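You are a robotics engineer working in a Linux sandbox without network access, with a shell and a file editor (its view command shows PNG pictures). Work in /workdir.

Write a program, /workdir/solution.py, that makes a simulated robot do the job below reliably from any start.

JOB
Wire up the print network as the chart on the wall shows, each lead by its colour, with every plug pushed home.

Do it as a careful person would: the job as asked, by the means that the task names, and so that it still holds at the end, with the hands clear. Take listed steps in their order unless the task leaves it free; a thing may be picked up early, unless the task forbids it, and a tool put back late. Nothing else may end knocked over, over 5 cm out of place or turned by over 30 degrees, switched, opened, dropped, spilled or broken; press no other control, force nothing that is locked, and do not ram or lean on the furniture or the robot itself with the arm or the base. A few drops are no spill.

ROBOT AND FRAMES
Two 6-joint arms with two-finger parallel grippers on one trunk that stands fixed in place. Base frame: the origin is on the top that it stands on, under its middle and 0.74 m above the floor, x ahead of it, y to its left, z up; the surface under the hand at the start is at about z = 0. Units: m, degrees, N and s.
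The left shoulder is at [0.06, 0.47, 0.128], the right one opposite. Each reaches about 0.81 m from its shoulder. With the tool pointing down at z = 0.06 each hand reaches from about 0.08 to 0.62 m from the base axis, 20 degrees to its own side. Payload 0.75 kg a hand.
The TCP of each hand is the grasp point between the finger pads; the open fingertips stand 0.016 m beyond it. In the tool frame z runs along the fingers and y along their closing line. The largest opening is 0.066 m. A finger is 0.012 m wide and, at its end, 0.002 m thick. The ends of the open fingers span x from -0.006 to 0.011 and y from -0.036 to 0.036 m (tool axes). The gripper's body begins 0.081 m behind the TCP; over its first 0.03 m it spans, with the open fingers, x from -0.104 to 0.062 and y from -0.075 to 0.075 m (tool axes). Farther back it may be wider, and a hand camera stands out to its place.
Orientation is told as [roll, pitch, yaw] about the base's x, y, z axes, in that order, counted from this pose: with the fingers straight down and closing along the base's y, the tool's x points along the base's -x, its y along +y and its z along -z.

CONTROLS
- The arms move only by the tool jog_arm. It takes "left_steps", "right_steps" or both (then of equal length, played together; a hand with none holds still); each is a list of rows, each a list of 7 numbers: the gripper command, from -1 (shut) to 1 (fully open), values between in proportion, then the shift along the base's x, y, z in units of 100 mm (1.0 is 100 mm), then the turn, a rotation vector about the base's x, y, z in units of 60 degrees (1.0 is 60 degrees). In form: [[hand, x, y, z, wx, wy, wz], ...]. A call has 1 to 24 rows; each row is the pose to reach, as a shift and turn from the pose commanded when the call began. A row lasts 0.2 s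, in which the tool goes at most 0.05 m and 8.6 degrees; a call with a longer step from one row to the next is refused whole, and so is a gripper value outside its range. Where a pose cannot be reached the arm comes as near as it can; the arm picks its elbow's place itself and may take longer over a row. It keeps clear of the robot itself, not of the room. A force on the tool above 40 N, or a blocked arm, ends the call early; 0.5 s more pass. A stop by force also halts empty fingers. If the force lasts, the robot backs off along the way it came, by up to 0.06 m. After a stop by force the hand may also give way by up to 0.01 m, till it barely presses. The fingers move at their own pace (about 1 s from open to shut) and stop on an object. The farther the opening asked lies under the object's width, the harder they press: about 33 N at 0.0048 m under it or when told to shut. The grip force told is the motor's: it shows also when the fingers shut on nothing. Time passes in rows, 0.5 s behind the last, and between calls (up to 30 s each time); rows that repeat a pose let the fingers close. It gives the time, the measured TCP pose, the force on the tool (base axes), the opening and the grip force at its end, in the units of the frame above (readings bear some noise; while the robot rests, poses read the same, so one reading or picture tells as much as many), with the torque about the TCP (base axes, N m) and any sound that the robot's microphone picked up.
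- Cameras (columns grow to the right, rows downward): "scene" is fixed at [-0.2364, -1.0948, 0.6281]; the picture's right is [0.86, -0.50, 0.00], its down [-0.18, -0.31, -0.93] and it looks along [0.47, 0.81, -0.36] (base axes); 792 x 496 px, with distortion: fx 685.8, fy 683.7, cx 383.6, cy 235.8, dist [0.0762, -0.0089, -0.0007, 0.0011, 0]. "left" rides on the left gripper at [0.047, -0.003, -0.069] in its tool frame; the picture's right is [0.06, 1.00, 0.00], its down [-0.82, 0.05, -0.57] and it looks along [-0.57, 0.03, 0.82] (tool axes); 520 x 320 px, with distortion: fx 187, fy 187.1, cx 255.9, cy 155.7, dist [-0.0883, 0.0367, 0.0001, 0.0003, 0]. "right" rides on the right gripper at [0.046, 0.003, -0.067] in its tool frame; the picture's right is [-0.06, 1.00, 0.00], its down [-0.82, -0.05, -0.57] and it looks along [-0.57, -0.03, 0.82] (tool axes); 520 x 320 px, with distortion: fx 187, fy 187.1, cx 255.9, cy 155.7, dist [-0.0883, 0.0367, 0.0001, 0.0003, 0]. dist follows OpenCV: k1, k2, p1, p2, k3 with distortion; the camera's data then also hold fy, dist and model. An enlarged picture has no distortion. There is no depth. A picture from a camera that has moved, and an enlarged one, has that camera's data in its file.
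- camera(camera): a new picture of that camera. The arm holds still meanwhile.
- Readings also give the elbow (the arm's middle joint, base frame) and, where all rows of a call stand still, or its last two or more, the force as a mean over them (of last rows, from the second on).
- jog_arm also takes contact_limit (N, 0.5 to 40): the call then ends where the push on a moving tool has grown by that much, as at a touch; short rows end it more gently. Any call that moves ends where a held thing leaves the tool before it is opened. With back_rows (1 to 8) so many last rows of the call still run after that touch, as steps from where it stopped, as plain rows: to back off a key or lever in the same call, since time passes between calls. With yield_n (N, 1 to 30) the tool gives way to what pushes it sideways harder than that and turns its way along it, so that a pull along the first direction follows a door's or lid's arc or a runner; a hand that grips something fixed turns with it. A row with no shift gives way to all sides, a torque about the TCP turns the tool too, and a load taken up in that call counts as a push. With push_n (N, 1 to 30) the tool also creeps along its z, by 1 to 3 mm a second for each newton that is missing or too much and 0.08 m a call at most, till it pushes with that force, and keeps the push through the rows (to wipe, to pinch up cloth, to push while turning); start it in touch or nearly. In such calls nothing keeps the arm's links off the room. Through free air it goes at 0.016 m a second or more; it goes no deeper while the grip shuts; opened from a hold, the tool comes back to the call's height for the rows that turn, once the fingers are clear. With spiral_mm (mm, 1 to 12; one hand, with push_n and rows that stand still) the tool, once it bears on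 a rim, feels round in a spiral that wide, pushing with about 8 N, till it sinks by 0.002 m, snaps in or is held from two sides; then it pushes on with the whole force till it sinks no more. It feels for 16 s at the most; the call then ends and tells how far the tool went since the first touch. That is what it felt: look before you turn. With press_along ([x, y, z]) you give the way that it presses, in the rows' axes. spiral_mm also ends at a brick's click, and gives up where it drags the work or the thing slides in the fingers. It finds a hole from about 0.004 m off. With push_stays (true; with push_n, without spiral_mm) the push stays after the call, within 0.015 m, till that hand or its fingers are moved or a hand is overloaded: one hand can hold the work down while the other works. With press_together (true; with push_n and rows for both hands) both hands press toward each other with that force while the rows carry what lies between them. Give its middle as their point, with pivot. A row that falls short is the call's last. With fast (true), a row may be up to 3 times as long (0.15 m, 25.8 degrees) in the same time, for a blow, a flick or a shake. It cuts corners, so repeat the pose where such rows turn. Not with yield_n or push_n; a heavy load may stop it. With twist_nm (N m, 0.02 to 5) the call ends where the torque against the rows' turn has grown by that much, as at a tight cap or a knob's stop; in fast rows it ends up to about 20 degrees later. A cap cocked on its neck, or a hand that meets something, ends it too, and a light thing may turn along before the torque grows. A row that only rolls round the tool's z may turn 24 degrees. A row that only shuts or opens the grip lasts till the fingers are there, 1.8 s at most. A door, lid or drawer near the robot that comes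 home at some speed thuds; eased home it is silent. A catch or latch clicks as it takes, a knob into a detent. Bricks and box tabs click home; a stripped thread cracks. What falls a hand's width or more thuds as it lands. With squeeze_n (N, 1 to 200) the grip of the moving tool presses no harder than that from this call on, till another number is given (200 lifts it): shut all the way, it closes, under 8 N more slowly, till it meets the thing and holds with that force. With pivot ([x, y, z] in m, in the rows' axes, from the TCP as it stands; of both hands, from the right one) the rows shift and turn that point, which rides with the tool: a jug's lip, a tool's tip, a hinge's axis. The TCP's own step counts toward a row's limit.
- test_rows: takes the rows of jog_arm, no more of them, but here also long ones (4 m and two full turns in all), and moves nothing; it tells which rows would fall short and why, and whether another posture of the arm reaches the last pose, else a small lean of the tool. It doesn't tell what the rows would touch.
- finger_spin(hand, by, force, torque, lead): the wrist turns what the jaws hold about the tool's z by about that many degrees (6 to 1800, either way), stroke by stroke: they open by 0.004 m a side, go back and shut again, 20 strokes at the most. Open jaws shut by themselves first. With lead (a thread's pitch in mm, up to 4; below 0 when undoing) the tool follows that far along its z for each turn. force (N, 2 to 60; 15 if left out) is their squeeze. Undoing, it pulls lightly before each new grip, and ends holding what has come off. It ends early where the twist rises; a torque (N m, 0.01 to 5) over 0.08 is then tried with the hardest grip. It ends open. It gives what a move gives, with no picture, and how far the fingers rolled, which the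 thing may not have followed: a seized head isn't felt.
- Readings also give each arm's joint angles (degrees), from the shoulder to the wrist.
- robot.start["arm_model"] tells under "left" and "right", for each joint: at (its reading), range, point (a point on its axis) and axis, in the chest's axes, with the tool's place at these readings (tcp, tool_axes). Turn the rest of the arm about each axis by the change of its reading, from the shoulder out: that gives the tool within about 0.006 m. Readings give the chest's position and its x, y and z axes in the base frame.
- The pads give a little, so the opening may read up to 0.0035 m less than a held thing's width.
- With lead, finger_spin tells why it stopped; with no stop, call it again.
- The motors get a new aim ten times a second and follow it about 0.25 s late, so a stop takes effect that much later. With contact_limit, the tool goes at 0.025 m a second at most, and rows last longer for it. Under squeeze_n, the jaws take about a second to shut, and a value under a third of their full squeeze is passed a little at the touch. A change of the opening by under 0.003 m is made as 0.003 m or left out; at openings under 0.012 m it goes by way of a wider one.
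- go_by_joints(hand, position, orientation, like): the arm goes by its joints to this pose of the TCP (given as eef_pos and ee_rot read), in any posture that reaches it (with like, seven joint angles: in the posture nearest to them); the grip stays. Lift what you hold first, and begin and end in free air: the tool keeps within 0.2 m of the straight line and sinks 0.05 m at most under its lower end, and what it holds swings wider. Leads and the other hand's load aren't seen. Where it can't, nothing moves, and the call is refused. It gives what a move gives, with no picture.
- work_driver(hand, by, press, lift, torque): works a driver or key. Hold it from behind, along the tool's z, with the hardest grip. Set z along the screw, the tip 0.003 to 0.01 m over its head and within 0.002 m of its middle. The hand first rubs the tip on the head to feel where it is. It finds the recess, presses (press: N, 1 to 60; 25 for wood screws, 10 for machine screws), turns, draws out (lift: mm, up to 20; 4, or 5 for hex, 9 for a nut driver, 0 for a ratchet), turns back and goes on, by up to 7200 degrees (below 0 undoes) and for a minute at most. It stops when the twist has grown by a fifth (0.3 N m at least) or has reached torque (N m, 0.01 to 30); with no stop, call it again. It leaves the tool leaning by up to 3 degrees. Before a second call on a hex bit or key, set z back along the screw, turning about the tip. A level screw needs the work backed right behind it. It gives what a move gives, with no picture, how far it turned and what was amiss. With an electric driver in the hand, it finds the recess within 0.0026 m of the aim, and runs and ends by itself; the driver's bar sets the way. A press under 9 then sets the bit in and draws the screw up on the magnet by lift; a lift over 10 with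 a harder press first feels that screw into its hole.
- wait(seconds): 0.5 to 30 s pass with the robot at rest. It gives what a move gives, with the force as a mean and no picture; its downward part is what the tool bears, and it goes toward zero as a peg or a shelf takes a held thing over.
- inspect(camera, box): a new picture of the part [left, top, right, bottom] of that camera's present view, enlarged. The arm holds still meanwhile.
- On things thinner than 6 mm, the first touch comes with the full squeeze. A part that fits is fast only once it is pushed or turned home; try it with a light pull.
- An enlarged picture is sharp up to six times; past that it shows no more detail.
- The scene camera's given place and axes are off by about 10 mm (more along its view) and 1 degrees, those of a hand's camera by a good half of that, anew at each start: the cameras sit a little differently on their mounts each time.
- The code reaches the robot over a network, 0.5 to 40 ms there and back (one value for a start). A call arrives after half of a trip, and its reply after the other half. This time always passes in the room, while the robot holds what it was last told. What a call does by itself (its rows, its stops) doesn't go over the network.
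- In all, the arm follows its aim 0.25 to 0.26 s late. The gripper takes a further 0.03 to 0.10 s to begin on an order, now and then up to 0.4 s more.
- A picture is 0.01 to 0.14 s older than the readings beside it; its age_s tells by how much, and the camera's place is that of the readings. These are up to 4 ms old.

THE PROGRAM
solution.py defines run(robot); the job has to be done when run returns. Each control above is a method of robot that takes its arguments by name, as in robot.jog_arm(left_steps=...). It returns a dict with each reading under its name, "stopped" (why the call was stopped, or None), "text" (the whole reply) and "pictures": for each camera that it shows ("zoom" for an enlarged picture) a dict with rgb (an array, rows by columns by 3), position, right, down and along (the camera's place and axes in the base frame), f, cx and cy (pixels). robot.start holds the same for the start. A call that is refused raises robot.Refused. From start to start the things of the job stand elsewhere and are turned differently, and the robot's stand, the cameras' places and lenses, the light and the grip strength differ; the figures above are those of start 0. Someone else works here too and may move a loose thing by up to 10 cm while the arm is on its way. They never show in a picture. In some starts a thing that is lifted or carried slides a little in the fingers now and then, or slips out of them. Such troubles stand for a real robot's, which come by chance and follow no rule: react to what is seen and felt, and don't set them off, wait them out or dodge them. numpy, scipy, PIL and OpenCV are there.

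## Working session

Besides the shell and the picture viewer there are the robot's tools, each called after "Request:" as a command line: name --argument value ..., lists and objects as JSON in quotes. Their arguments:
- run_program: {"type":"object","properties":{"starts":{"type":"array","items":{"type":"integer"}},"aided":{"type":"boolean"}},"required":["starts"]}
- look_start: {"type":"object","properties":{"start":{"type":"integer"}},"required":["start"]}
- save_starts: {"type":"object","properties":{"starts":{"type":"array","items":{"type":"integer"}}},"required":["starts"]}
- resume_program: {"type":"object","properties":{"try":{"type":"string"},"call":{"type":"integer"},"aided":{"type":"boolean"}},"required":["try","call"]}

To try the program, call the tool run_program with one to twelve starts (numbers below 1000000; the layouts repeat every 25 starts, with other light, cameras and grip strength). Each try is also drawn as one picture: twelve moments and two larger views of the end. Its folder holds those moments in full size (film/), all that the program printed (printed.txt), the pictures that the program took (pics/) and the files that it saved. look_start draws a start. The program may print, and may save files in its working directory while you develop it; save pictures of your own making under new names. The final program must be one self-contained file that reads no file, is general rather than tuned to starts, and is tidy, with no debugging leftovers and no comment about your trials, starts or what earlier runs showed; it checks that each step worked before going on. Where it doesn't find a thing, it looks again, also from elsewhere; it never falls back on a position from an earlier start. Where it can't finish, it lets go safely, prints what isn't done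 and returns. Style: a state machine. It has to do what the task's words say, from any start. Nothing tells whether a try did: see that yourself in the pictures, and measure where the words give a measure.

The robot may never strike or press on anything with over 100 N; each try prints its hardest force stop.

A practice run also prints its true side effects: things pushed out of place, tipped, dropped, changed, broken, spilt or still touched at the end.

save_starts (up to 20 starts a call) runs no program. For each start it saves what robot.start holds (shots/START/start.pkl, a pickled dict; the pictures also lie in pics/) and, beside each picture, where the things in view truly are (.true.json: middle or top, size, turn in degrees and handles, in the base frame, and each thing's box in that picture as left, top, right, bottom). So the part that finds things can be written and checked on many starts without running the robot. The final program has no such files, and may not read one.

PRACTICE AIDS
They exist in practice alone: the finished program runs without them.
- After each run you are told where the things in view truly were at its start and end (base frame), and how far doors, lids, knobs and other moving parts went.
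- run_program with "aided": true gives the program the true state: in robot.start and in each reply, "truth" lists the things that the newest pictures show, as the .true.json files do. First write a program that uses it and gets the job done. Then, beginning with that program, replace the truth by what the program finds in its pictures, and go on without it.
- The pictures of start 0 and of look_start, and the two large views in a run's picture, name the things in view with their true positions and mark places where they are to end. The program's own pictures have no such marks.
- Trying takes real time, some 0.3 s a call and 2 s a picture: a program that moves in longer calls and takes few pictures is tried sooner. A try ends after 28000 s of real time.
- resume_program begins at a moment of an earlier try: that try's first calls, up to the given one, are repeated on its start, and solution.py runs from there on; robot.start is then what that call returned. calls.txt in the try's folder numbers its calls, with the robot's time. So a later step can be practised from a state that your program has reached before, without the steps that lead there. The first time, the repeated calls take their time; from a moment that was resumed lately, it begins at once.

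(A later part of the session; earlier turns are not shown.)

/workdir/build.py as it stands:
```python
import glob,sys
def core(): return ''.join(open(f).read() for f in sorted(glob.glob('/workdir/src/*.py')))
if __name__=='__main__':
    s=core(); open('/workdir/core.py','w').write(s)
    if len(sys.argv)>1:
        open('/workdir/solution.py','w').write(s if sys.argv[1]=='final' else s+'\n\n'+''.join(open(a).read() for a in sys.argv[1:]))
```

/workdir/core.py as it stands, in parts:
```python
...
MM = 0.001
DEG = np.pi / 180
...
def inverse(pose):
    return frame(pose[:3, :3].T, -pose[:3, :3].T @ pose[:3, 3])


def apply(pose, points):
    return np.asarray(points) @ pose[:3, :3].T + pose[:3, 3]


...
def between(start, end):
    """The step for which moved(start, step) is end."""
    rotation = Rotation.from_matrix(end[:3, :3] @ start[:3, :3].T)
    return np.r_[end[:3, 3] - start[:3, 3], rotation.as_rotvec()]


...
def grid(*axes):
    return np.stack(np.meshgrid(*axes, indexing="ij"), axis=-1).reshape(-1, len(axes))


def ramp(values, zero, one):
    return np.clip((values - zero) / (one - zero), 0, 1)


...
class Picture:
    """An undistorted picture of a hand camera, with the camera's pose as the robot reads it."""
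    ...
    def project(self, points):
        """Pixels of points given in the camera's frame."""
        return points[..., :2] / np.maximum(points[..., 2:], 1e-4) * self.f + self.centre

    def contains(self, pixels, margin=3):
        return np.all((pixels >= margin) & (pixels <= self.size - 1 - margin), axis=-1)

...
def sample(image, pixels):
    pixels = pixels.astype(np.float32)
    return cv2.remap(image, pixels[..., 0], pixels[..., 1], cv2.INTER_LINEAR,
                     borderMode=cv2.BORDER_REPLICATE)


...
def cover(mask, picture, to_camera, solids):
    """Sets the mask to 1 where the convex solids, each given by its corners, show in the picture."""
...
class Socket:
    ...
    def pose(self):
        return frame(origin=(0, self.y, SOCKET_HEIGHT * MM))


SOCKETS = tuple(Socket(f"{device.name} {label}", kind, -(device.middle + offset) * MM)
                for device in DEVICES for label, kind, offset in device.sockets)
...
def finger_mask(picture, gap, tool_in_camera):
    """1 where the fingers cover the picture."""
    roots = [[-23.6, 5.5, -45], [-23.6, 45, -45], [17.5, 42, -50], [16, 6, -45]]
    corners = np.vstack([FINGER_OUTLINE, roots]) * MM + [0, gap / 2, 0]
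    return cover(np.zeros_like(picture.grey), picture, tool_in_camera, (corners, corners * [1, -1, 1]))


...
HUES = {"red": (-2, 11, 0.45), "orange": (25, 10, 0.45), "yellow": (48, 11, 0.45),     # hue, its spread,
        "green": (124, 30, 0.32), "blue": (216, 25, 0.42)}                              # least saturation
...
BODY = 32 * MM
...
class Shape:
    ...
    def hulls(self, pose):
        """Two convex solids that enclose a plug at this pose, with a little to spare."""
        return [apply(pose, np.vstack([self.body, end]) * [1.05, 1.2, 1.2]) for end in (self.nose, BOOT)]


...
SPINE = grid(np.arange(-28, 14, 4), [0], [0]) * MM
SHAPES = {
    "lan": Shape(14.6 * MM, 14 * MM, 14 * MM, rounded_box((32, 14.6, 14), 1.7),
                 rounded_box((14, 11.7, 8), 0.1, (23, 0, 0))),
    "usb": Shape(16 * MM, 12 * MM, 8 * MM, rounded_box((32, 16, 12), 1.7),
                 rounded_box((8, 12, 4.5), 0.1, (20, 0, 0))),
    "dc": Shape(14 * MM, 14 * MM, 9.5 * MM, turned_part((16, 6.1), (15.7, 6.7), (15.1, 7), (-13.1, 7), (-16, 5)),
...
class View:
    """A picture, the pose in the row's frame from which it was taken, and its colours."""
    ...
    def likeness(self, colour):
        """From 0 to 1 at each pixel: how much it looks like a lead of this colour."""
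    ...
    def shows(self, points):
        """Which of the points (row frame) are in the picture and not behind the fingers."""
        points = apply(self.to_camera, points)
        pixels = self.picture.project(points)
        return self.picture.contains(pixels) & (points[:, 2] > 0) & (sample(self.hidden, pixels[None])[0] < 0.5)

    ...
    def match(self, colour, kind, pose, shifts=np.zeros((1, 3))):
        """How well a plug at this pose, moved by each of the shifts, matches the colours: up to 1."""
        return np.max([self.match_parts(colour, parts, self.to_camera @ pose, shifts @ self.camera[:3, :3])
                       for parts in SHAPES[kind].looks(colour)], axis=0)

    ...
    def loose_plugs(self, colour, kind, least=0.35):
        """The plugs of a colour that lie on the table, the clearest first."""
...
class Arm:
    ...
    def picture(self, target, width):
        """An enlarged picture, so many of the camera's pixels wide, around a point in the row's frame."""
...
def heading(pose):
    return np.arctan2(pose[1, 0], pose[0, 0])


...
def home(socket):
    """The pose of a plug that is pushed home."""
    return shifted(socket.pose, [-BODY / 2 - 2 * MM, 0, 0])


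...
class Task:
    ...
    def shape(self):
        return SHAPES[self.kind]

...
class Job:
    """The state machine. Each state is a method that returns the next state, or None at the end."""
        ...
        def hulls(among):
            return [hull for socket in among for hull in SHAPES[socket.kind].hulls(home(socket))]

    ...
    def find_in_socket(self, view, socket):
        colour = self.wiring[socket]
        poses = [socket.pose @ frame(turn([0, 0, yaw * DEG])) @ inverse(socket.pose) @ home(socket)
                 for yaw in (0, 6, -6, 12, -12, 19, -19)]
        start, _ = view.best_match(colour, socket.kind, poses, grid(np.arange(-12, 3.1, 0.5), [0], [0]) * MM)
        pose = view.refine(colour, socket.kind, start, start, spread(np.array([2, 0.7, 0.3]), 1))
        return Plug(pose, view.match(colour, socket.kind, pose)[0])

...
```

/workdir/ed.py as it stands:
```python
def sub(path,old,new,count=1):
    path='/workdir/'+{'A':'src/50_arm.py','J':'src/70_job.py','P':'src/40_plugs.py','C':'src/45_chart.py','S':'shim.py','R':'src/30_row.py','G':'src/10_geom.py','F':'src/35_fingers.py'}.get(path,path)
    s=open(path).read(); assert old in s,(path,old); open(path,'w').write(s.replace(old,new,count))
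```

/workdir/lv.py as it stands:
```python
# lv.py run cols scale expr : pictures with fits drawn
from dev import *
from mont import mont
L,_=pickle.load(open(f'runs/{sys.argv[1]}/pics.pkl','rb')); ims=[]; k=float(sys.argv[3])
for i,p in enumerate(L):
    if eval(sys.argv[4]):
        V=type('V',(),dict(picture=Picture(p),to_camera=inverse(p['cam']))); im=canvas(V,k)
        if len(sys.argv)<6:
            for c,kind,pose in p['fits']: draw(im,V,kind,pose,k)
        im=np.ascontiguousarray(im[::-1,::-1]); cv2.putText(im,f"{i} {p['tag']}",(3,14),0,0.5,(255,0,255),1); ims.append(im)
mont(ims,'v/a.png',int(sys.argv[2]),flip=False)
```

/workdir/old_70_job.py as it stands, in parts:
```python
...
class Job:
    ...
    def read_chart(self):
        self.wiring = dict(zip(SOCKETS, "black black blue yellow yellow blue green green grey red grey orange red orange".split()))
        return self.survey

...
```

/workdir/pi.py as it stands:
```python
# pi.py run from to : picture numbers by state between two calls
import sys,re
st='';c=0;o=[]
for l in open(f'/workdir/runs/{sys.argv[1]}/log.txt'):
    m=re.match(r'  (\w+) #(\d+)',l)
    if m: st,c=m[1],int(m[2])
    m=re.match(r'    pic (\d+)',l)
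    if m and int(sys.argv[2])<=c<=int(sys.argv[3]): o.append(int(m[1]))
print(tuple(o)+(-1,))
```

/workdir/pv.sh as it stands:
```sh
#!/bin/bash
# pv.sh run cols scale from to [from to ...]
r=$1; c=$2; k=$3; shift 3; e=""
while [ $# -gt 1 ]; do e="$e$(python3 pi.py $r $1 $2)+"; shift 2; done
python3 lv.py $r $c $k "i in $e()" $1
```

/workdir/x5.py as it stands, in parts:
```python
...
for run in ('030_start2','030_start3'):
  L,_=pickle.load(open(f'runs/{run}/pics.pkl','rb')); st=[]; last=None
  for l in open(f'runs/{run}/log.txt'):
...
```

```bash
cd /workdir && python3 - <<'E'
from ed import sub
sub('J',"apply(plug.pose, [BODY / 2, 0, 0])[0] > -5 * MM","apply(plug.pose, [BODY / 2, 0, 0])[0] > -2.4 * MM")
E
python3 build.py shim.py; echo '{"resume":["034_start7",368]}' > cfg.json
```

```text
(no output)
```

Request:
resume_program --try "034_start7" --call 368

```text
start 7: the program ran to its end; ended at 686 s after 81 calls; force stops 3, the hardest at 52 N; side effects: none; picture: runs/036_start7/film.png
truly, at the start (base frame, m): black usb lead middle [0.352, 0.425, 0.003]; black usb plug middle [0.462, 0.384, 0.006], turned -124.0 degrees; black usb plug middle [0.432, 0.339, 0.006], turned -124.0 degrees; blue network lead middle [0.328, 0.185, 0.003]; blue network plug middle [0.42, 0.261, 0.007], turned -64.0 degrees; blue network plug middle [0.444, 0.212, 0.007], turned -64.0 degrees; yellow network lead middle [0.338, 0.09, 0.003]; yellow network plug middle [0.443, 0.147, 0.007], turned -75.0 degrees; yellow network plug middle [0.458, 0.095, 0.007], turned -75.0 degrees; green network lead middle [0.353, -0.051, 0.003]; green network plug middle [0.459, 0.003, 0.007], turned -75.0 degrees; green network plug middle [0.473, -0.048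, 0.007], turned -80.0 degrees; grey usb lead middle [0.287, -0.091, 0.004]; grey usb plug middle [0.405, -0.09, 0.007], turned -106.0 degrees; grey usb plug middle [0.39, -0.153, 0.006], turned -105.0 degrees; red power lead middle [0.345, -0.225, 0.003]
truly, at the end (base frame, m): black usb lead middle [0.387, 0.348, 0.025]; black usb plug middle [0.5, 0.384, 0.046], turned -90.0 degrees; black usb plug middle [0.499, 0.311, 0.047], turned -90.0 degrees; blue network lead middle [0.398, 0.15, 0.028]; blue network plug middle [0.501, 0.251, 0.046], turned -90.0 degrees; blue network plug middle [0.502, 0.047, 0.046], turned -90.0 degrees; yellow network lead middle [0.388, 0.132, 0.022]; yellow network plug middle [0.502, 0.176, 0.046], turned -90.0 degrees; yellow network plug middle [0.501, 0.101, 0.046], turned -90.0 degrees; green network lead middle [0.387, -0.045, 0.022]; green network plug middle [0.501, -0.007, 0.045], turned -90.0 degrees; green network plug middle [0.501, -0.08, 0.045], turned -90.0 degrees; grey usb lead middle [0.396, -0.186, 0.019]; grey usb plug middle [0.499, -0.126, 0.046], turned -89.0 degrees; grey usb plug middle [0.499, -0.245, 0.045], turned -88.0 degrees; red power lead middle [0.416, -0.262, 0.033]
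examine (POWER DC A): the plug has slid too far in the fingers
```

```bash
cd /workdir && cat runs/036_start7/log.txt | cut -c1-200 | head -50
```

```text
  check #368 t=None
    pic 0 marks 559 559 [-0.3 -0.3 -0.3  0.1  0.   0. ] chi 1
    INSOCKET POWER DC A yaw -1 out 3.7 score 1.00
    INSOCKET POWER DC B yaw -0 out 0.6 score 1.00
    pic 1 marks 645 645 [ 0.  -0.1 -0.1  0.  -0.   0.1] chi 0
    INSOCKET POWER DC A yaw -1 out 4.0 score 1.00
    INSOCKET POWER DC B yaw 0 out 1.2 score 1.00
  loose 
  choose #372 t=579.0
== red POWER DC A right 30  [ -20.  -413.5   45.5    0.2   -0.9   -1.1] 1.00
  approach #372 t=579.0
    pic 2 marks 580 580 [ 0.1  0.1 -0.2 -0.   0.  -0.1] chi 0
    INSOCKET POWER DC A yaw -1 out 3.8 score 1.00
  grasp #375 t=581.9
    #376 err [-10.1  -0.8  14.5] F [-6.6 -1.6  0.4] gap 25.9 
    #377 err [-1.1  0.4 -0.5] F [-7.  -1.4  1.9] gap 25.9 
    #378 err [-0.4  0.5 -0.3] F [-9.1 -1.9  3.3] gap 13.0 
  push #378 t=585.5
    #379 tip [6.3 0.5 0.7 0.  0.  0.2] F [-11.1  -1.4  -3.2] gap 13.0 
    #380 tip [ 8.3  0.5  0.8 -0.1 -0.4  0.5] F [-15.9  -0.8  -5.9] gap 13.0 
    #381 tip [ 9.1  0.3  0.7 -0.1  1.6  0.6] F [-25.9  -2.8  -5.1] gap 13.0 
    #382 tip [13.7  0.1  0.7  0.3 -2.1  0.5] F [-14.6   1.    0.9] gap 12.8 
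    #383 tip [13.8  0.3  0.6  0.3 -0.5  1.5] F [-26.   -2.1  -4.8] gap 12.8 
    #384 tip [13.7 -0.2  0.5 -0.2 -0.3 -0.6] F [-25.6  -4.3  -2.6] gap 12.8 
    #385 tip [13.8  0.   0.1 -0.1  2.3  0.8] F [-31.1  -1.9  -4.7] gap 12.8 
    #386 tip [13.8  0.2 -0.1 -0.2  2.1  0.6] F [-4.7 -0.6  1.2] gap 12.8 stopped in row 3 (right hand): the force on the tool passed its limit at 46 N (the readings are from after the stop); 
    #387 tip [14.   0.3  0.2  0.4  0.2  1.4] F [-34.6  -0.8  12.4] gap 12.8 
    #388 tip [13.7  0.1  0.6 -0.8 -0.2 -1.2] F [-1.1 -0.4  2.9] gap 12.8 stopped in row 3 (right hand): the force on the tool passed its limit at 49 N (the readings are from after the stop); 
    #389 tip [13.9 -0.1  0.3 -0.2  1.1  0.9] F [-37.2  -3.   -2.9] gap 12.8 
    #390 tip [13.7  0.1  0.4 -0.2  0.8  1. ] F [-1.6 -0.9 -4.8] gap 12.8 stopped in row 3 (right hand): the force on the tool passed its limit at 52 N (the readings are from after the stop); 
    #391 tip [13.8  0.2  0.4 -0.2  0.9  0.9] F [-2.6 -1.8 -3.4] gap 12.8 
  withdraw #391 t=600.3
    #392 tip [13.6  0.   0.3  0.1  0.2 -0.3] F [13.3  2.   3.6] gap 12.8 
    #393 tip [11.6  0.3 -0.1 -0.1  0.6 -0.4] F [12.9  0.2  4.7] gap 12.8 
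    #394 tip [ -9.9   8.9 -14.6  -0.6   3.7   0.1] F [-1.  -0.9  2.4] gap 12.8 heard: pop
    #395 tip [-39.6   0.2   8.7   0.1   0.4  -0.2] F [ 8.1  2.9 -3.1] gap 12.8 
  examine #395 t=605.1
    pic 3 marks 0 0 [0. 0. 0. 0. 0. 0.] chi 0
    held [ -7.    0.2 -10.8  -0.   -5.3  -0.6] 0.85 was 0.69 [ -0.6 -11.5  -0.3] gap 12.8 33.2
  !! SETBACK examine POWER DC A Setback the plug has slid too far in the fingers -> put_down
  put_down #397 t=606.9
  release #399 t=610.3
    pic 4 marks 916 916 [-0.2 -0.2 -0.2  0.  -0.  -0. ] chi 0
  loose red(-88,-412,11,1.0)
  choose #403 t=615.2
  check #403 t=615.2
    pic 5 marks 613 613 [ 0.1  0.4 -0.3  0.   0.  -0.1] chi 1
    INSOCKET DISK USB yaw -0 out 0.5 score 0.72
    INSOCKET COMPUTER USB yaw 0 out 0.7 score 0.66
    INSOCKET COMPUTER LAN yaw 0 out 0.7 score 0.92
```

```bash
cd /workdir && echo '{}' > cfg.json && cat > os.py_ <<'E'
E
rm os.py_; cat > outs.py <<'E'
import re,glob,collections,sys,numpy as np
D=collections.defaultdict(list)
for pre in sys.argv[1:]:
  for f in sorted(glob.glob(f'/workdir/runs/{pre}*/log.txt')):
    how={};out={};order={};st=''
    for l in open(f):
        m=re.match(r'== (\w+) (.*) (left|right)',l)
        if m: sock=m[2]; col=m[1]
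        m=re.match(r'  (\w+) #',l)
        if m: st=m[1]
        if 'heard: snap' in l: how[sock]=st; order[sock]=(col,sum(c==col for s,(c,_) in order.items() if s!=sock))
        m=re.match(r'\s+INSOCKET (.*) yaw (\S+) out (\S+) score (\S+)',l)
        if m and float(m[4])>0.3: out[m[1]]=float(m[3])
    for s in out:
        if s in how:
            k='usb' if 'USB' in s else 'dc' if 'DC' in s else 'lan'
            D[k,how[s]].append(out[s]); D[k,'end%d'%order[s][1]].append(out[s])
for k,v in sorted(D.items()): print(k,len(v),np.percentile(v,[10,50,75,90,100]).round(1))
E
python3 outs.py 032 034; ls runs/034_start7; python3 - <<'E'
import json
E
grep -h 'heard: snap' runs/034_start[4-7]/log.txt | sed 's/the \(left\|right\) went.*heard/spiral/; s/stopped in.*//' | cut -c1-110 | head -30
```

```text
('dc', 'end0') 24 [0.  0.2 0.4 1.5 3.8]
('dc', 'end1') 24 [0.1 0.4 0.7 1.2 4.5]
('dc', 'enter') 42 [0.  0.3 0.6 1.5 4.5]
('dc', 'push') 6 [0.2 0.4 0.5 0.8 1. ]
('lan', 'end0') 36 [0.2 0.6 1.  1.2 1.4]
('lan', 'end1') 36 [0.3 0.7 1.1 1.3 1.8]
('lan', 'enter') 17 [0.1 0.6 0.7 0.7 1.4]
('lan', 'push') 55 [0.3 0.8 1.1 1.3 1.8]
('usb', 'end0') 23 [0.1 0.4 0.7 0.8 1.6]
('usb', 'end1') 25 [0.  0.7 1.3 1.7 2.1]
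('usb', 'enter') 33 [0.1 0.4 0.8 1.6 2.1]
('usb', 'push') 15 [0.  0.6 1.2 1.5 1.6]
calls.txt
ck
film
film.png
log.txt
moves.pkl
pics
pics.pkl
printed.txt
solution.py
    #53 tip [ 6.5  0.4 -0.6 -0.4  1.4  2.9] F [ 0.1 -0.5 -1.3] gap 12.9 spiral: snap 
    #77 tip [ 8.1 -0.6  0.2  0.9  1.  -0.3] F [0.8 0.  2. ] gap 14.8 spiral: snap 
    #100 tip [ 7.9 -0.8  0.6  0.8  3.   0.8] F [0.4 0.6 0.3] gap 14.8 spiral: snap 
    #133 tip [10.3  0.3  0.9 -0.2 -1.9  0.5] F [-19.7  -2.    7.5] gap 13.7 heard: snap
    #158 tip [ 7.3  0.8  1.  -1.5  2.4  0.8] F [ 1.  -0.2  1.1] gap 12.9 spiral: snap 
    #189 tip [12.1  0.9  0.4 -0.4  2.2  0.6] F [-19.1 -12.2  -4.8] gap 13.7 heard: snap
    #211 tip [ 7.8  0.5 -0.1 -0.1  1.6  0.5] F [1.6 1.6 2.6] gap 12.9 spiral: snap 
    #231 tip [6.8 0.2 0.2 0.1 1.3 0.2] F [ 1.3  0.7 -0.1] gap 12.9 spiral: snap 
    #253 tip [ 6.9  0.5  0.1 -0.5  1.8  0.8] F [1.2 1.5 0. ] gap 14.8 spiral: snap 
    #279 tip [ 7.4  0.2  0.5 -0.2 -0.3  0.5] F [-20.1  -1.9  -2. ] gap 14.8 heard: snap
    #304 tip [11.6  0.9  0.9  0.1  0.   0.1] F [-5.3  6.   0.4] gap 13.7 heard: snap
    #331 tip [11.4  0.3  1.2 -0.1 -1.7  0.5] F [-16.2  -4.6   4. ] gap 13.7 heard: snap
    #366 tip [10.7  0.6  0.5 -0.2 -0.1  0.3] F [-14.3  -2.9   0.9] gap 13.7 heard: snap
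    #391 tip [11.  -0.7  1.   0.2 -2.1  0.4] F [-11.8  -6.6   6.1] gap 13.7 heard: snap
    #54 tip [8.1 0.4 1.3 0.  0.6 0.6] F [-0.8 -1.   3.5] gap 12.9 spiral: snap 
    #77 tip [ 8.2  0.1 -0.8  2.3  1.8  0. ] F [ 0.3 -0.7  1.3] gap 14.8 spiral: snap 
    #103 tip [ 8.6 -0.1  0.2  0.2 -0.3 -0.2] F [-3.1 -1.2  0.9] gap 15.0 heard: snap
    #131 tip [12.  -0.3  1.1  0.7 -3.  -0.1] F [ -8.5 -10.    3.9] gap 13.8 heard: snap
    #160 tip [11.5  0.3  1.2  0.1 -2.   0.2] F [-15.9  -5.7   5.9] gap 13.8 heard: snap
    #184 tip [7.6 0.6 0.2 0.5 1.1 1.2] F [-1.9 -1.5 -0.5] gap 14.8 spiral: snap 
    #211 tip [12.   0.5  1.2 -0.1 -2.1 -0. ] F [-14.3   4.5   3.3] gap 13.8 heard: snap
    #237 tip [13.4 -0.4  2.6  0.3 -2.3  0. ] F [ -7.1 -10.9   2.7] gap 13.8 heard: snap
    #260 tip [11.1 -0.8  1.  -0.5  0.9 -0.4] F [ 0.7  0.9 -1.1] gap 13.8 spiral: snap 
    #287 tip [11.4  0.3  1.5  0.1 -1.7  0.4] F [-21.   -1.5   5.9] gap 13.8 heard: snap
    #309 tip [ 7.9 -0.   1.1  0.4  0.4  0.7] F [-1.  -0.1  1. ] gap 12.9 spiral: snap 
    #331 tip [8.3 0.2 0.6 0.3 0.9 0.6] F [1.7 0.6 2.6] gap 12.9 spiral: snap 
    #355 tip [ 7.2  0.5 -0.1 -0.9  1.1  0. ] F [ 0.7 -0.5  0.4] gap 14.8 spiral: snap 
    #379 tip [ 8.3  0.3  1.  -0.3  1.4  1.9] F [-2.3 -1.9 -0.6] gap 12.9 spiral: snap 
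    #53 tip [ 8.3  0.3 -0.4 -0.   0.9  0.6] F [-2.6 -2.9  0.1] gap 12.8 spiral: snap 
    #82 tip [12.2  0.5  0.7  0.3  1.6 -0.6] F [-20.7   4.3  -6.3] gap 13.6 heard: snap
```

```bash
cd /workdir && cat dev.py | head -40; cat > t2.py <<'E'
from dev import *
run,names=sys.argv[1],sys.argv[2:]
L,_=pickle.load(open(f'runs/{run}/pics.pkl','rb'))
W=dict(zip(SOCKETS,'black black blue yellow yellow blue green green grey red grey orange red orange'.split()))
J=type('J',(),dict(wiring=W))()
for n in names:
  s=[s for s in SOCKETS if s.name==n][0]; o=[]
  for i,p in enumerate(L):
    if SOCKETS.index(s) in p['seated']:
        P=Picture(p); V=View(P,p['cam'],finger_mask(P,p['gap'],p['tic']))
        if V.shows(apply(home(s),grid([-30,0,15],[-6,6],[0])*MM)).all():
            g=Job.find_in_socket(J,V,s); o.append('%d%s:%.1f/%.0f°(%.1f)'%(i,p['tag'][:3],-apply(g.pose,[BODY/2,0,0])[0]*1e3,heading(g.pose)/DEG,g.score))
  print(n,*o)
E
python3 build.py; python3 t2.py 034_start7 'POWER DC A'; python3 t2.py 032_start12 'PRINT SERVER DC IN' 'COMPUTER USB' 'DISK USB'
```

```text
# development helpers on top of core
import sys,pickle,time,os
sys.path.insert(0,'/workdir')
from core import *
np.set_printoptions(precision=2,suppress=True,linewidth=170)
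U=np.r_[[1e3]*3,[1/DEG]*3]
FR=Fronts()
LOG=[]
def snap(arm,box,tag='',**kw):
    r=arm.robot.inspect(camera=arm.hand,box=[float(b) for b in box]); d=dict(r['pictures']['zoom'])
    d.update(hand=arm.hand,tag=tag,truth=r.get('truth'),cam=arm.camera,tool=arm.tool,gap=arm.gap,q=arm.joints,lean=arm.lean,tic=arm.calibration.tool_in_camera,row=arm.calibration.row(),**kw)
    LOG.append(d); return Picture(d)
def observe(arm,P,hidden=None,wide=False):
    c=arm.calibration; cam,S,_=c.predict(arm.joints,arm.lean); sd=np.sqrt(np.diag(S))
    start=cam; reaches=(1.6,1,.6,.4,.4)
    if hidden is None: hidden=finger_mask(P,arm.gap,c.tool_in_camera)
    if wide:
        start=FR.search(P,cam,np.arange(-0.11,0.09,0.01),[0],np.array([-4,0,4])*DEG,(120,25))[0]; reaches=(4,3,2.5,2,1.6,1,.6,.4,.4)
    elif sd[:3].max()>1.5*MM:
        start=FR.search(P,cam,np.arange(-1,2)*sd[0],[0],[0],(15,15))[0]; reaches=(3,2,1.6,1,.6,.4,.4)
    seen,I,m=FR.fit(P,start,cam,S,hidden,reaches)
    d=between(cam,seen); chi=d@np.linalg.solve(S,d)
    print('  obs',arm.hand[0],len(m),d*U,'chi %.1f'%chi,'sd',sd*U)
    if len(m)>60 and chi<120: c.correct(arm.joints,arm.lean,seen,I)
    LOG[-1].update(prior=cam,S=S,start=start,seen=seen,n=len(m),cam=arm.camera,tool=arm.tool)
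def setup(arm):
    s=arm.side; c=arm.calibration; B=inverse(c.row())
    arm.move(B@frame(tilted(-10),[0.30,0.22*s,0.17]),opening=0.03,rest=1)
    t,share=fit_fingers(snap(arm,[130,60,390,220],'finger'),arm.gap,c.tool_in_camera); print('fingers',share,between(c.tool_in_camera,t)*U)
    c.tool_in_camera=t; c.camera_in_tool=inverse(t)
    arm.move(B@frame(tilted(25),[0.33,0.15*s,0.17]),opening=FULL_GAP,rest=1)
    observe(arm,snap(arm,[130,40,390,200],'far'),wide=True); print(c.state[:3]*[1e3,1e3,1/DEG])
    for y,d,tl,yw in (((0.0,0.2,(25,35,15),(15,30,0)),(0.23,0.17,(15,25),(-15,0)),(0.02,0.16,(35,25,45),(0,15,30))) if s>0 else ((-0.17,0.2,(25,35,15),(15,30,0)),(-0.43,0.17,(15,25),(-15,0)),(-0.17,0.16,(35,25,45),(0,15,30)))):
        v=arm.viewpoint(np.array([0,y,0.05]),d,3,tl,yw)
        if v is None: print('no view',y); continue
        arm.travel(v); observe(arm,snap(arm,[130,60,390,220],'cal'))
    print(c.state[:3]*[1e3,1e3,1/DEG],c.state[3:9]/DEG,c.state[9:15]/DEG)
def show(arm,t=''):
    r=arm.reply; h=arm.hand; T=arm.tool
    print(t,'t=%.1f'%r['t'],T[:3,3]*1e3,'F',r[h+'_force'],'gap',r[h+'_finger_gap'],r[h+'_grasp_force'],r['stopped'] or '',[l for l in r['text'].split('\n') if not l.startswith(('left_','right_','chest','t:','left joints','right joints'))])
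POWER DC A 59rel:0.0/0°(1.0) 72rel:3.2/-0°(1.0) 81che:3.8/-1°(1.0)
PRINT SERVER DC IN 84rel:0.8/0°(1.0) 86app:2.7/1°(1.0) 87rel:1.2/0°(1.0) 90che:1.6/0°(1.0) 92che:1.2/1°(1.0) 94app:1.9/1°(1.0) 95rel:4.1/1°(1.0) 96app:4.6/3°(1.0) 100rel:4.1/4°(1.0) 107che:4.7/5°(1.0)
COMPUTER USB 88che:2.0/0°(0.7) 105che:2.1/0°(0.7)
DISK USB 41rel:0.8/-1°(0.2) 88che:1.3/-0°(0.7) 105che:1.3/-0°(0.6)
```

```bash
cd /workdir && grep -E '^==|loose' runs/034_start10/log.txt | head -14 | cut -c1-260; sed -n '/def cost(self, plug, socket)/,/def pairs/p' src/70_job.py; for s in 9 13; do grep -E '^==|covered 0.[1-9]' runs/034_start$s/log.txt | cut -c1-90; done
```

```text
  loose 
  loose 
  loose 
  loose red(-25,-303,8,1.0;-51,-253,12,0.5) ora(-143,-390,-27,1.0;-168,-438,-27,0.9) yel(-54,91,17,0.9;-37,40,17,0.9) gre(-90,-55,28,1.0;-115,-8,28,1.0) blu(-133,131,12,1.0;-144,183,11,1.0) bla(-39,248,-5,1.0;-3,38,99,0.4) gre(-116,-160,-3,0.8;-107,-104,-10,0.
== orange POWER DC B right 25  [-167.8 -438.1    7.5   -0.2   -0.5  -27.3] 0.92
  loose red(-25,-303,8,1.0;-43,-251,11,0.7) ora(-113,-357,45,1.0) yel(-54,91,17,0.9;-37,40,17,0.9) gre(-90,-55,28,1.0;-115,-8,28,1.0) blu(-133,131,12,1.0;-144,183,11,1.0) bla(-39,248,-5,1.0;-3,38,99,0.4) gre(-116,-160,-3,0.8;-107,-104,-10,0.8)
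== red PRINT SERVER DC IN right 35  [ -42.7 -251.1    7.    -0.1    0.2   11. ] 0.70
  loose red(-35,-302,-1,1.0) ora(-113,-356,44,1.0) yel(-54,91,17,0.9;-37,40,17,0.9) gre(-90,-56,27,1.0;-115,-8,28,1.0) blu(-133,131,12,1.0;-144,183,11,1.0) bla(-39,248,-5,1.0;-3,38,99,0.4) gre(-116,-159,-4,0.8;-108,-104,-11,0.8)
== black DISK USB left 30  [-39.1 247.5   5.8  -0.4   0.5  -5.1] 1.00
  loose red(-35,-302,-1,1.0) ora(-113,-356,44,1.0) yel(-38,41,16,1.0;-54,93,16,1.0) gre(-115,-8,28,1.0;-90,-56,27,1.0) blu(-133,132,11,1.0;-144,184,11,1.0) gre(-116,-159,-4,0.8;-108,-104,-11,0.8)
== blue COMPUTER LAN left 30  [-143.7  184.3    7.3    1.1    1.8   10.8] 0.97
  loose red(-35,-302,-1,1.0) ora(-113,-356,44,1.0) yel(-38,40,17,1.0;-54,92,17,1.0) gre(-116,-6,27,1.0;-90,-56,27,1.0) blu(-104,109,-38,1.0) bla(-44,198,-21,0.9) gre(-116,-159,-4,0.8;-108,-104,-11,0.8)
== black COMPUTER USB left 30  [-44.3 197.5   6.1   0.7  -0.8 -21.5] 0.92
  loose red(-35,-302,-1,1.0) ora(-113,-356,44,1.0) yel(-54,92,17,1.0;-38,40,16,1.0) gre(-116,-6,27,1.0;-90,-56,27,1.0) blu(-104,108,-39,1.0) bla(-37,195,-17,0.6) gre(-116,-159,-4,0.8;-108,-104,-11,0.8)
    def cost(self, plug, socket):
        """Low for what is best done now. A plugged-in lead hangs over what lies before its socket."""
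        colour = self.wiring[socket]
        cost = abs(plug.pose[1, 3] - socket.y) - 0.3 * (len(self.open_sockets(colour)) == 1)
        cost += 0.5 * max(0, self.setbacks[socket] - 2) + 2 * (len(self.loose[colour]) < len(self.open_sockets(colour)))
        cord = self.cord_from(socket, plug)
        for other in (other.pose for plugs in self.loose.values() for other in plugs if other is not plug):
            cost += 2 * ramp(distance_to_grip(cord, other), 0.035, 0.012) + crowding(grasp_for(other, socket.kind, 35), [socket])
        return cost

    def pairs(self):
== blue COMPUTER LAN left 25  [-104.9  186.2    7.4   -0.2    0.9  -27.5] 0.99
== black DISK USB left 25  [-128.3  302.6    5.6    1.1    1.7  -28.7] 0.97
== black COMPUTER USB left 30  [-150.8  241.2    5.7    3.1    0.3  -63.3] 0.91
== orange POWER DC B right 30  [ -73.7 -370.2    7.2   -0.2   -0.9  -17.1] 0.96
== orange LABEL PRINTER DC IN right 30  [ -54.3 -303.     7.1   -0.    -0.8    8.1] 0.96
== green GATEWAY LAN 2 right 30  [-58.6 -37.2   6.9  -0.8  -0.1   2.6] 0.98
== blue GATEWAY LAN 1 left 30  [-117.4  117.9    7.    -0.6   -0.6  -47.4] 0.98
== yellow MODEM OUT left 30  [-54.9  75.3   7.    0.4   0.1 -16.9] 0.96
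== yellow GATEWAY WAN left 30  [-72.4  24.9   7.1   1.8  -0.5 -14.6] 0.66
    covered 0.55
== yellow GATEWAY WAN left 30  [-68.5  49.2   7.2  -0.1  -0.7 -25.6] 0.91
== green PRINT SERVER LAN right 50  [-55.5 -91.8   6.9  -1.1  -0.2   4.6] 0.97
    covered 0.17
== grey PRINT SERVER USB right 30  [-125.2 -134.9    5.9   -0.3    0.2   -7.4] 0.58
    covered 0.30
== grey LABEL PRINTER USB right 30  [-132.1 -186.3    5.9   -0.3    2.5  -15.7] 0.57
== red PRINT SERVER DC IN right 30  [-159.6 -234.8    7.2    0.     0.7    6.4] 0.87
== red POWER DC A right 30  [-156.9 -384.6    7.2    0.2   -0.2  -24.8] 0.97
== red POWER DC A right 30  [-162.6 -398.7    7.2    0.     1.   -67.8] 0.98
== grey PRINT SERVER USB right 30  [-189.1  -47.6    5.5    0.7    5.5   86.5] 0.78
== green GATEWAY LAN 2 right 30  [-76.9 -51.1   7.1   0.6  -0.2 -15.4] 0.99
== orange POWER DC B right 20  [ -89.7 -431.9    7.2   -0.1   -0.4   14.5] 0.97
== yellow MODEM OUT left 35  [-38.7  88.9   7.1   0.   -0.8  -0.2] 0.97
== yellow GATEWAY WAN left 30  [-38.9  35.9   7.3   0.1  -0.9  -3.3] 0.94
== black COMPUTER USB left 30  [-97.  309.8   5.7  -0.9   0.1  13.6] 0.94
== black DISK USB left 30  [-103.1  355.3    5.8   -0.2    0.3   24.2] 0.94
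== blue GATEWAY LAN 1 left 25  [-103.8  169.9    7.    -0.5    0.1  -26.9] 0.97
== blue COMPUTER LAN left 30  [-90.2 201.3   7.1   1.2  -0.4  40.1] 0.98
== red POWER DC A right 30  [ -54.3 -327.3    7.    -0.     0.5   27.3] 0.54
== orange LABEL PRINTER DC IN right 25  [ -92.2 -366.6    7.3   -0.2   -0.2   30.9] 0.97
== grey PRINT SERVER USB right 30  [ -56.3 -153.4    5.8    0.1    0.3   -0.5] 0.69
== green PRINT SERVER LAN right 30  [ -58.2 -122.7    7.     0.9   -0.3  -23.5] 0.98
== grey LABEL PRINTER USB right 45  [ -59.3 -209.1    5.7   -2.8    1.5    3.8] 0.74
== red PRINT SERVER DC IN right 30  [ -70.  -276.     7.1   -0.     0.4   37.6] 0.99
    covered 0.48
== red PRINT SERVER DC IN right 25  [-148.3 -307.     7.3    0.2    0.7   49. ] 0.99
```

```bash
cd /workdir && ./pv.sh 034_start9 4 0.6 220 243 283 303 nofits; cp v/a.png v/b.png; ./pv.sh 034_start13 4 0.6 335 356 nofits; cp v/a.png v/c.png; ./pv.sh 034_start4 4 0.6 99 112 330 352 nofits; python3 -c "
import cv2,numpy as np
a=[cv2.imread('/workdir/v/%s.png'%n) for n in 'bca']; w=max(i.shape[1] for i in a)
cv2.imwrite('/workdir/v/a.png',np.vstack([np.pad(i,((0,4),(0,w-i.shape[1]),(0,0))) for i in a]))"
```

```text
(no output)
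```

View /workdir/v/a.png

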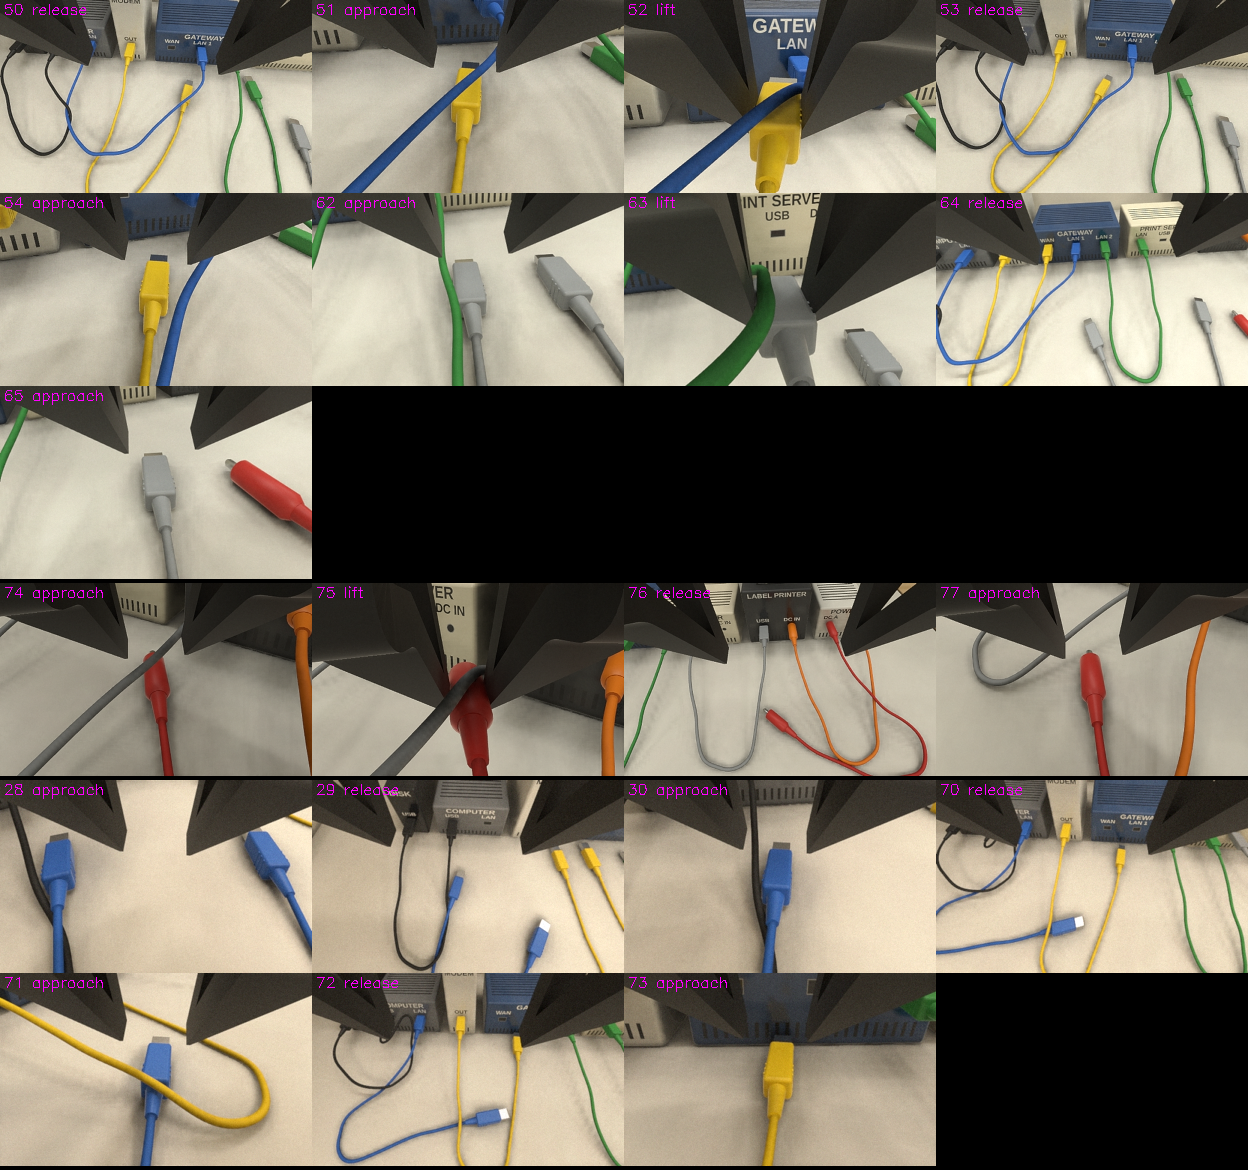

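```bash
cd /workdir && cp -r src src_034 && cat > t3.py <<'E'
# scores of loose plugs in stored approach/release pictures, old against new core
from dev import *
import importlib.util,glob
sp=importlib.util.spec_from_file_location('old','/workdir/core_old.py'); O=importlib.util.module_from_spec(sp); sys.modules['old']=O; sp.loader.exec_module(O)
K=dict(black='usb',grey='usb',blue='lan',yellow='lan',green='lan',red='dc',orange='dc')
def views(p):
    o=[]
    for M in (O,sys.modules['core']):
        P=M.Picture(p); h=M.finger_mask(P,p['gap'],p['tic'])
        M.cover(h,P,inverse(p['cam']),[x for i in p['seated'] for x in SHAPES[SOCKETS[i].kind].hulls(home(SOCKETS[i]))])
        o.append(M.View(P,p['cam'],h))
    return o
def s(L): return ' '.join('(%.0f,%.0f,%.0f|%.2f)'%(*g.pose[:2,3]*1e3,heading(g.pose)/DEG,g.score) for g in L)
for run in sys.argv[1:]:
    L,_=pickle.load(open(f'runs/{run}/pics.pkl','rb'))
    for i,p in enumerate(L):
        if p['tag'] not in('approach','survey'): continue
        A,B=views(p)
        for c in ([p['task']['colour']] if p['tag']=='approach' else K):
            a,b=A.loose_plugs(c,K[c]),B.loose_plugs(c,K[c])
            same=len(a)==len(b) and all(min(np.abs(between(x.pose,y.pose)*U)[[0,1,5]].max()/3+abs(x.score-y.score)*8 for y in b)<1 for x in a)
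            if not same: print(run[4:],i,p['tag'][:3],c,s(a),'->',s(b))
E
cp core.py core_old.py && cat > e6.py <<'E'
from ed import sub
sub('P',"""    def shows(self, points):""","""    def others(self, colour):
        \"\"\"From 0 to 1 at each pixel: how much it looks like a coloured lead that is not this one.\"\"\"
        if ("not", colour) not in self.maps:
            brightest = np.max([self.likeness(other) for other in HUES if other != colour], axis=0)
            self.maps["not", colour] = ramp(brightest - self.likeness(colour), 0.3, 0.7)
        return self.maps["not", colour]

    def shows(self, points):""")
sub('P',"""        likeness = self.likeness(colour)
        known = self.picture.contains(pixels) * (1 - sample(self.hidden, pixels + across))
        contrast = (sample(likeness, pixels - across) - sample(likeness, pixels + across)) * known
        spine = apply(pose, SPINE)
        filled = sample(likeness, self.picture.project(spine[None] + shifts[:, None])).mean(axis=1)
""","""        likeness, others = self.likeness(colour), self.others(colour)
        known = self.picture.contains(pixels) * (1 - sample(self.hidden, pixels + across)) \\
            * (1 - 0.7 * sample(others, pixels - across))
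        contrast = (sample(likeness, pixels - across) - sample(likeness, pixels + across)) * known
        spine = self.picture.project(apply(pose, SPINE)[None] + shifts[:, None])
        filled = (sample(likeness, spine) + 0.7 * sample(others, spine)).mean(axis=1)
""")
sub('P',"""        along = np.where(self.picture.contains(pixels), sample(self.likeness(colour), pixels), 0.5)
""","""        along = sample(self.likeness(colour), pixels) + 0.5 * sample(self.others(colour), pixels)
        along = np.where(self.picture.contains(pixels), along, 0.5)
""")
E
python3 e6.py; python3 build.py; time python3 t3.py 034_start10 034_start9 034_start13 034_start4 032_start12
```

```text
start10 34 app black  -> (-45,198,159|0.48)
start10 36 app black (-47,192,167|0.39) -> (-45,198,-21|0.59)
start10 38 app black (-49,194,163|0.36) -> (-46,199,-21|0.63)
start10 40 app black (-38,196,-19|0.50) -> (-45,199,-21|0.72)
start10 69 app black (-84,231,-41|0.42) -> (-84,231,-41|0.64)
start9 51 app yellow (-74,25,-15|0.72) -> (-74,25,-15|0.90)
start13 11 sur black (-2,25,96|0.39) -> (-3,31,99|0.37)
real	1m19.063s
user	1m17.144s
sys	0m0.611s
```

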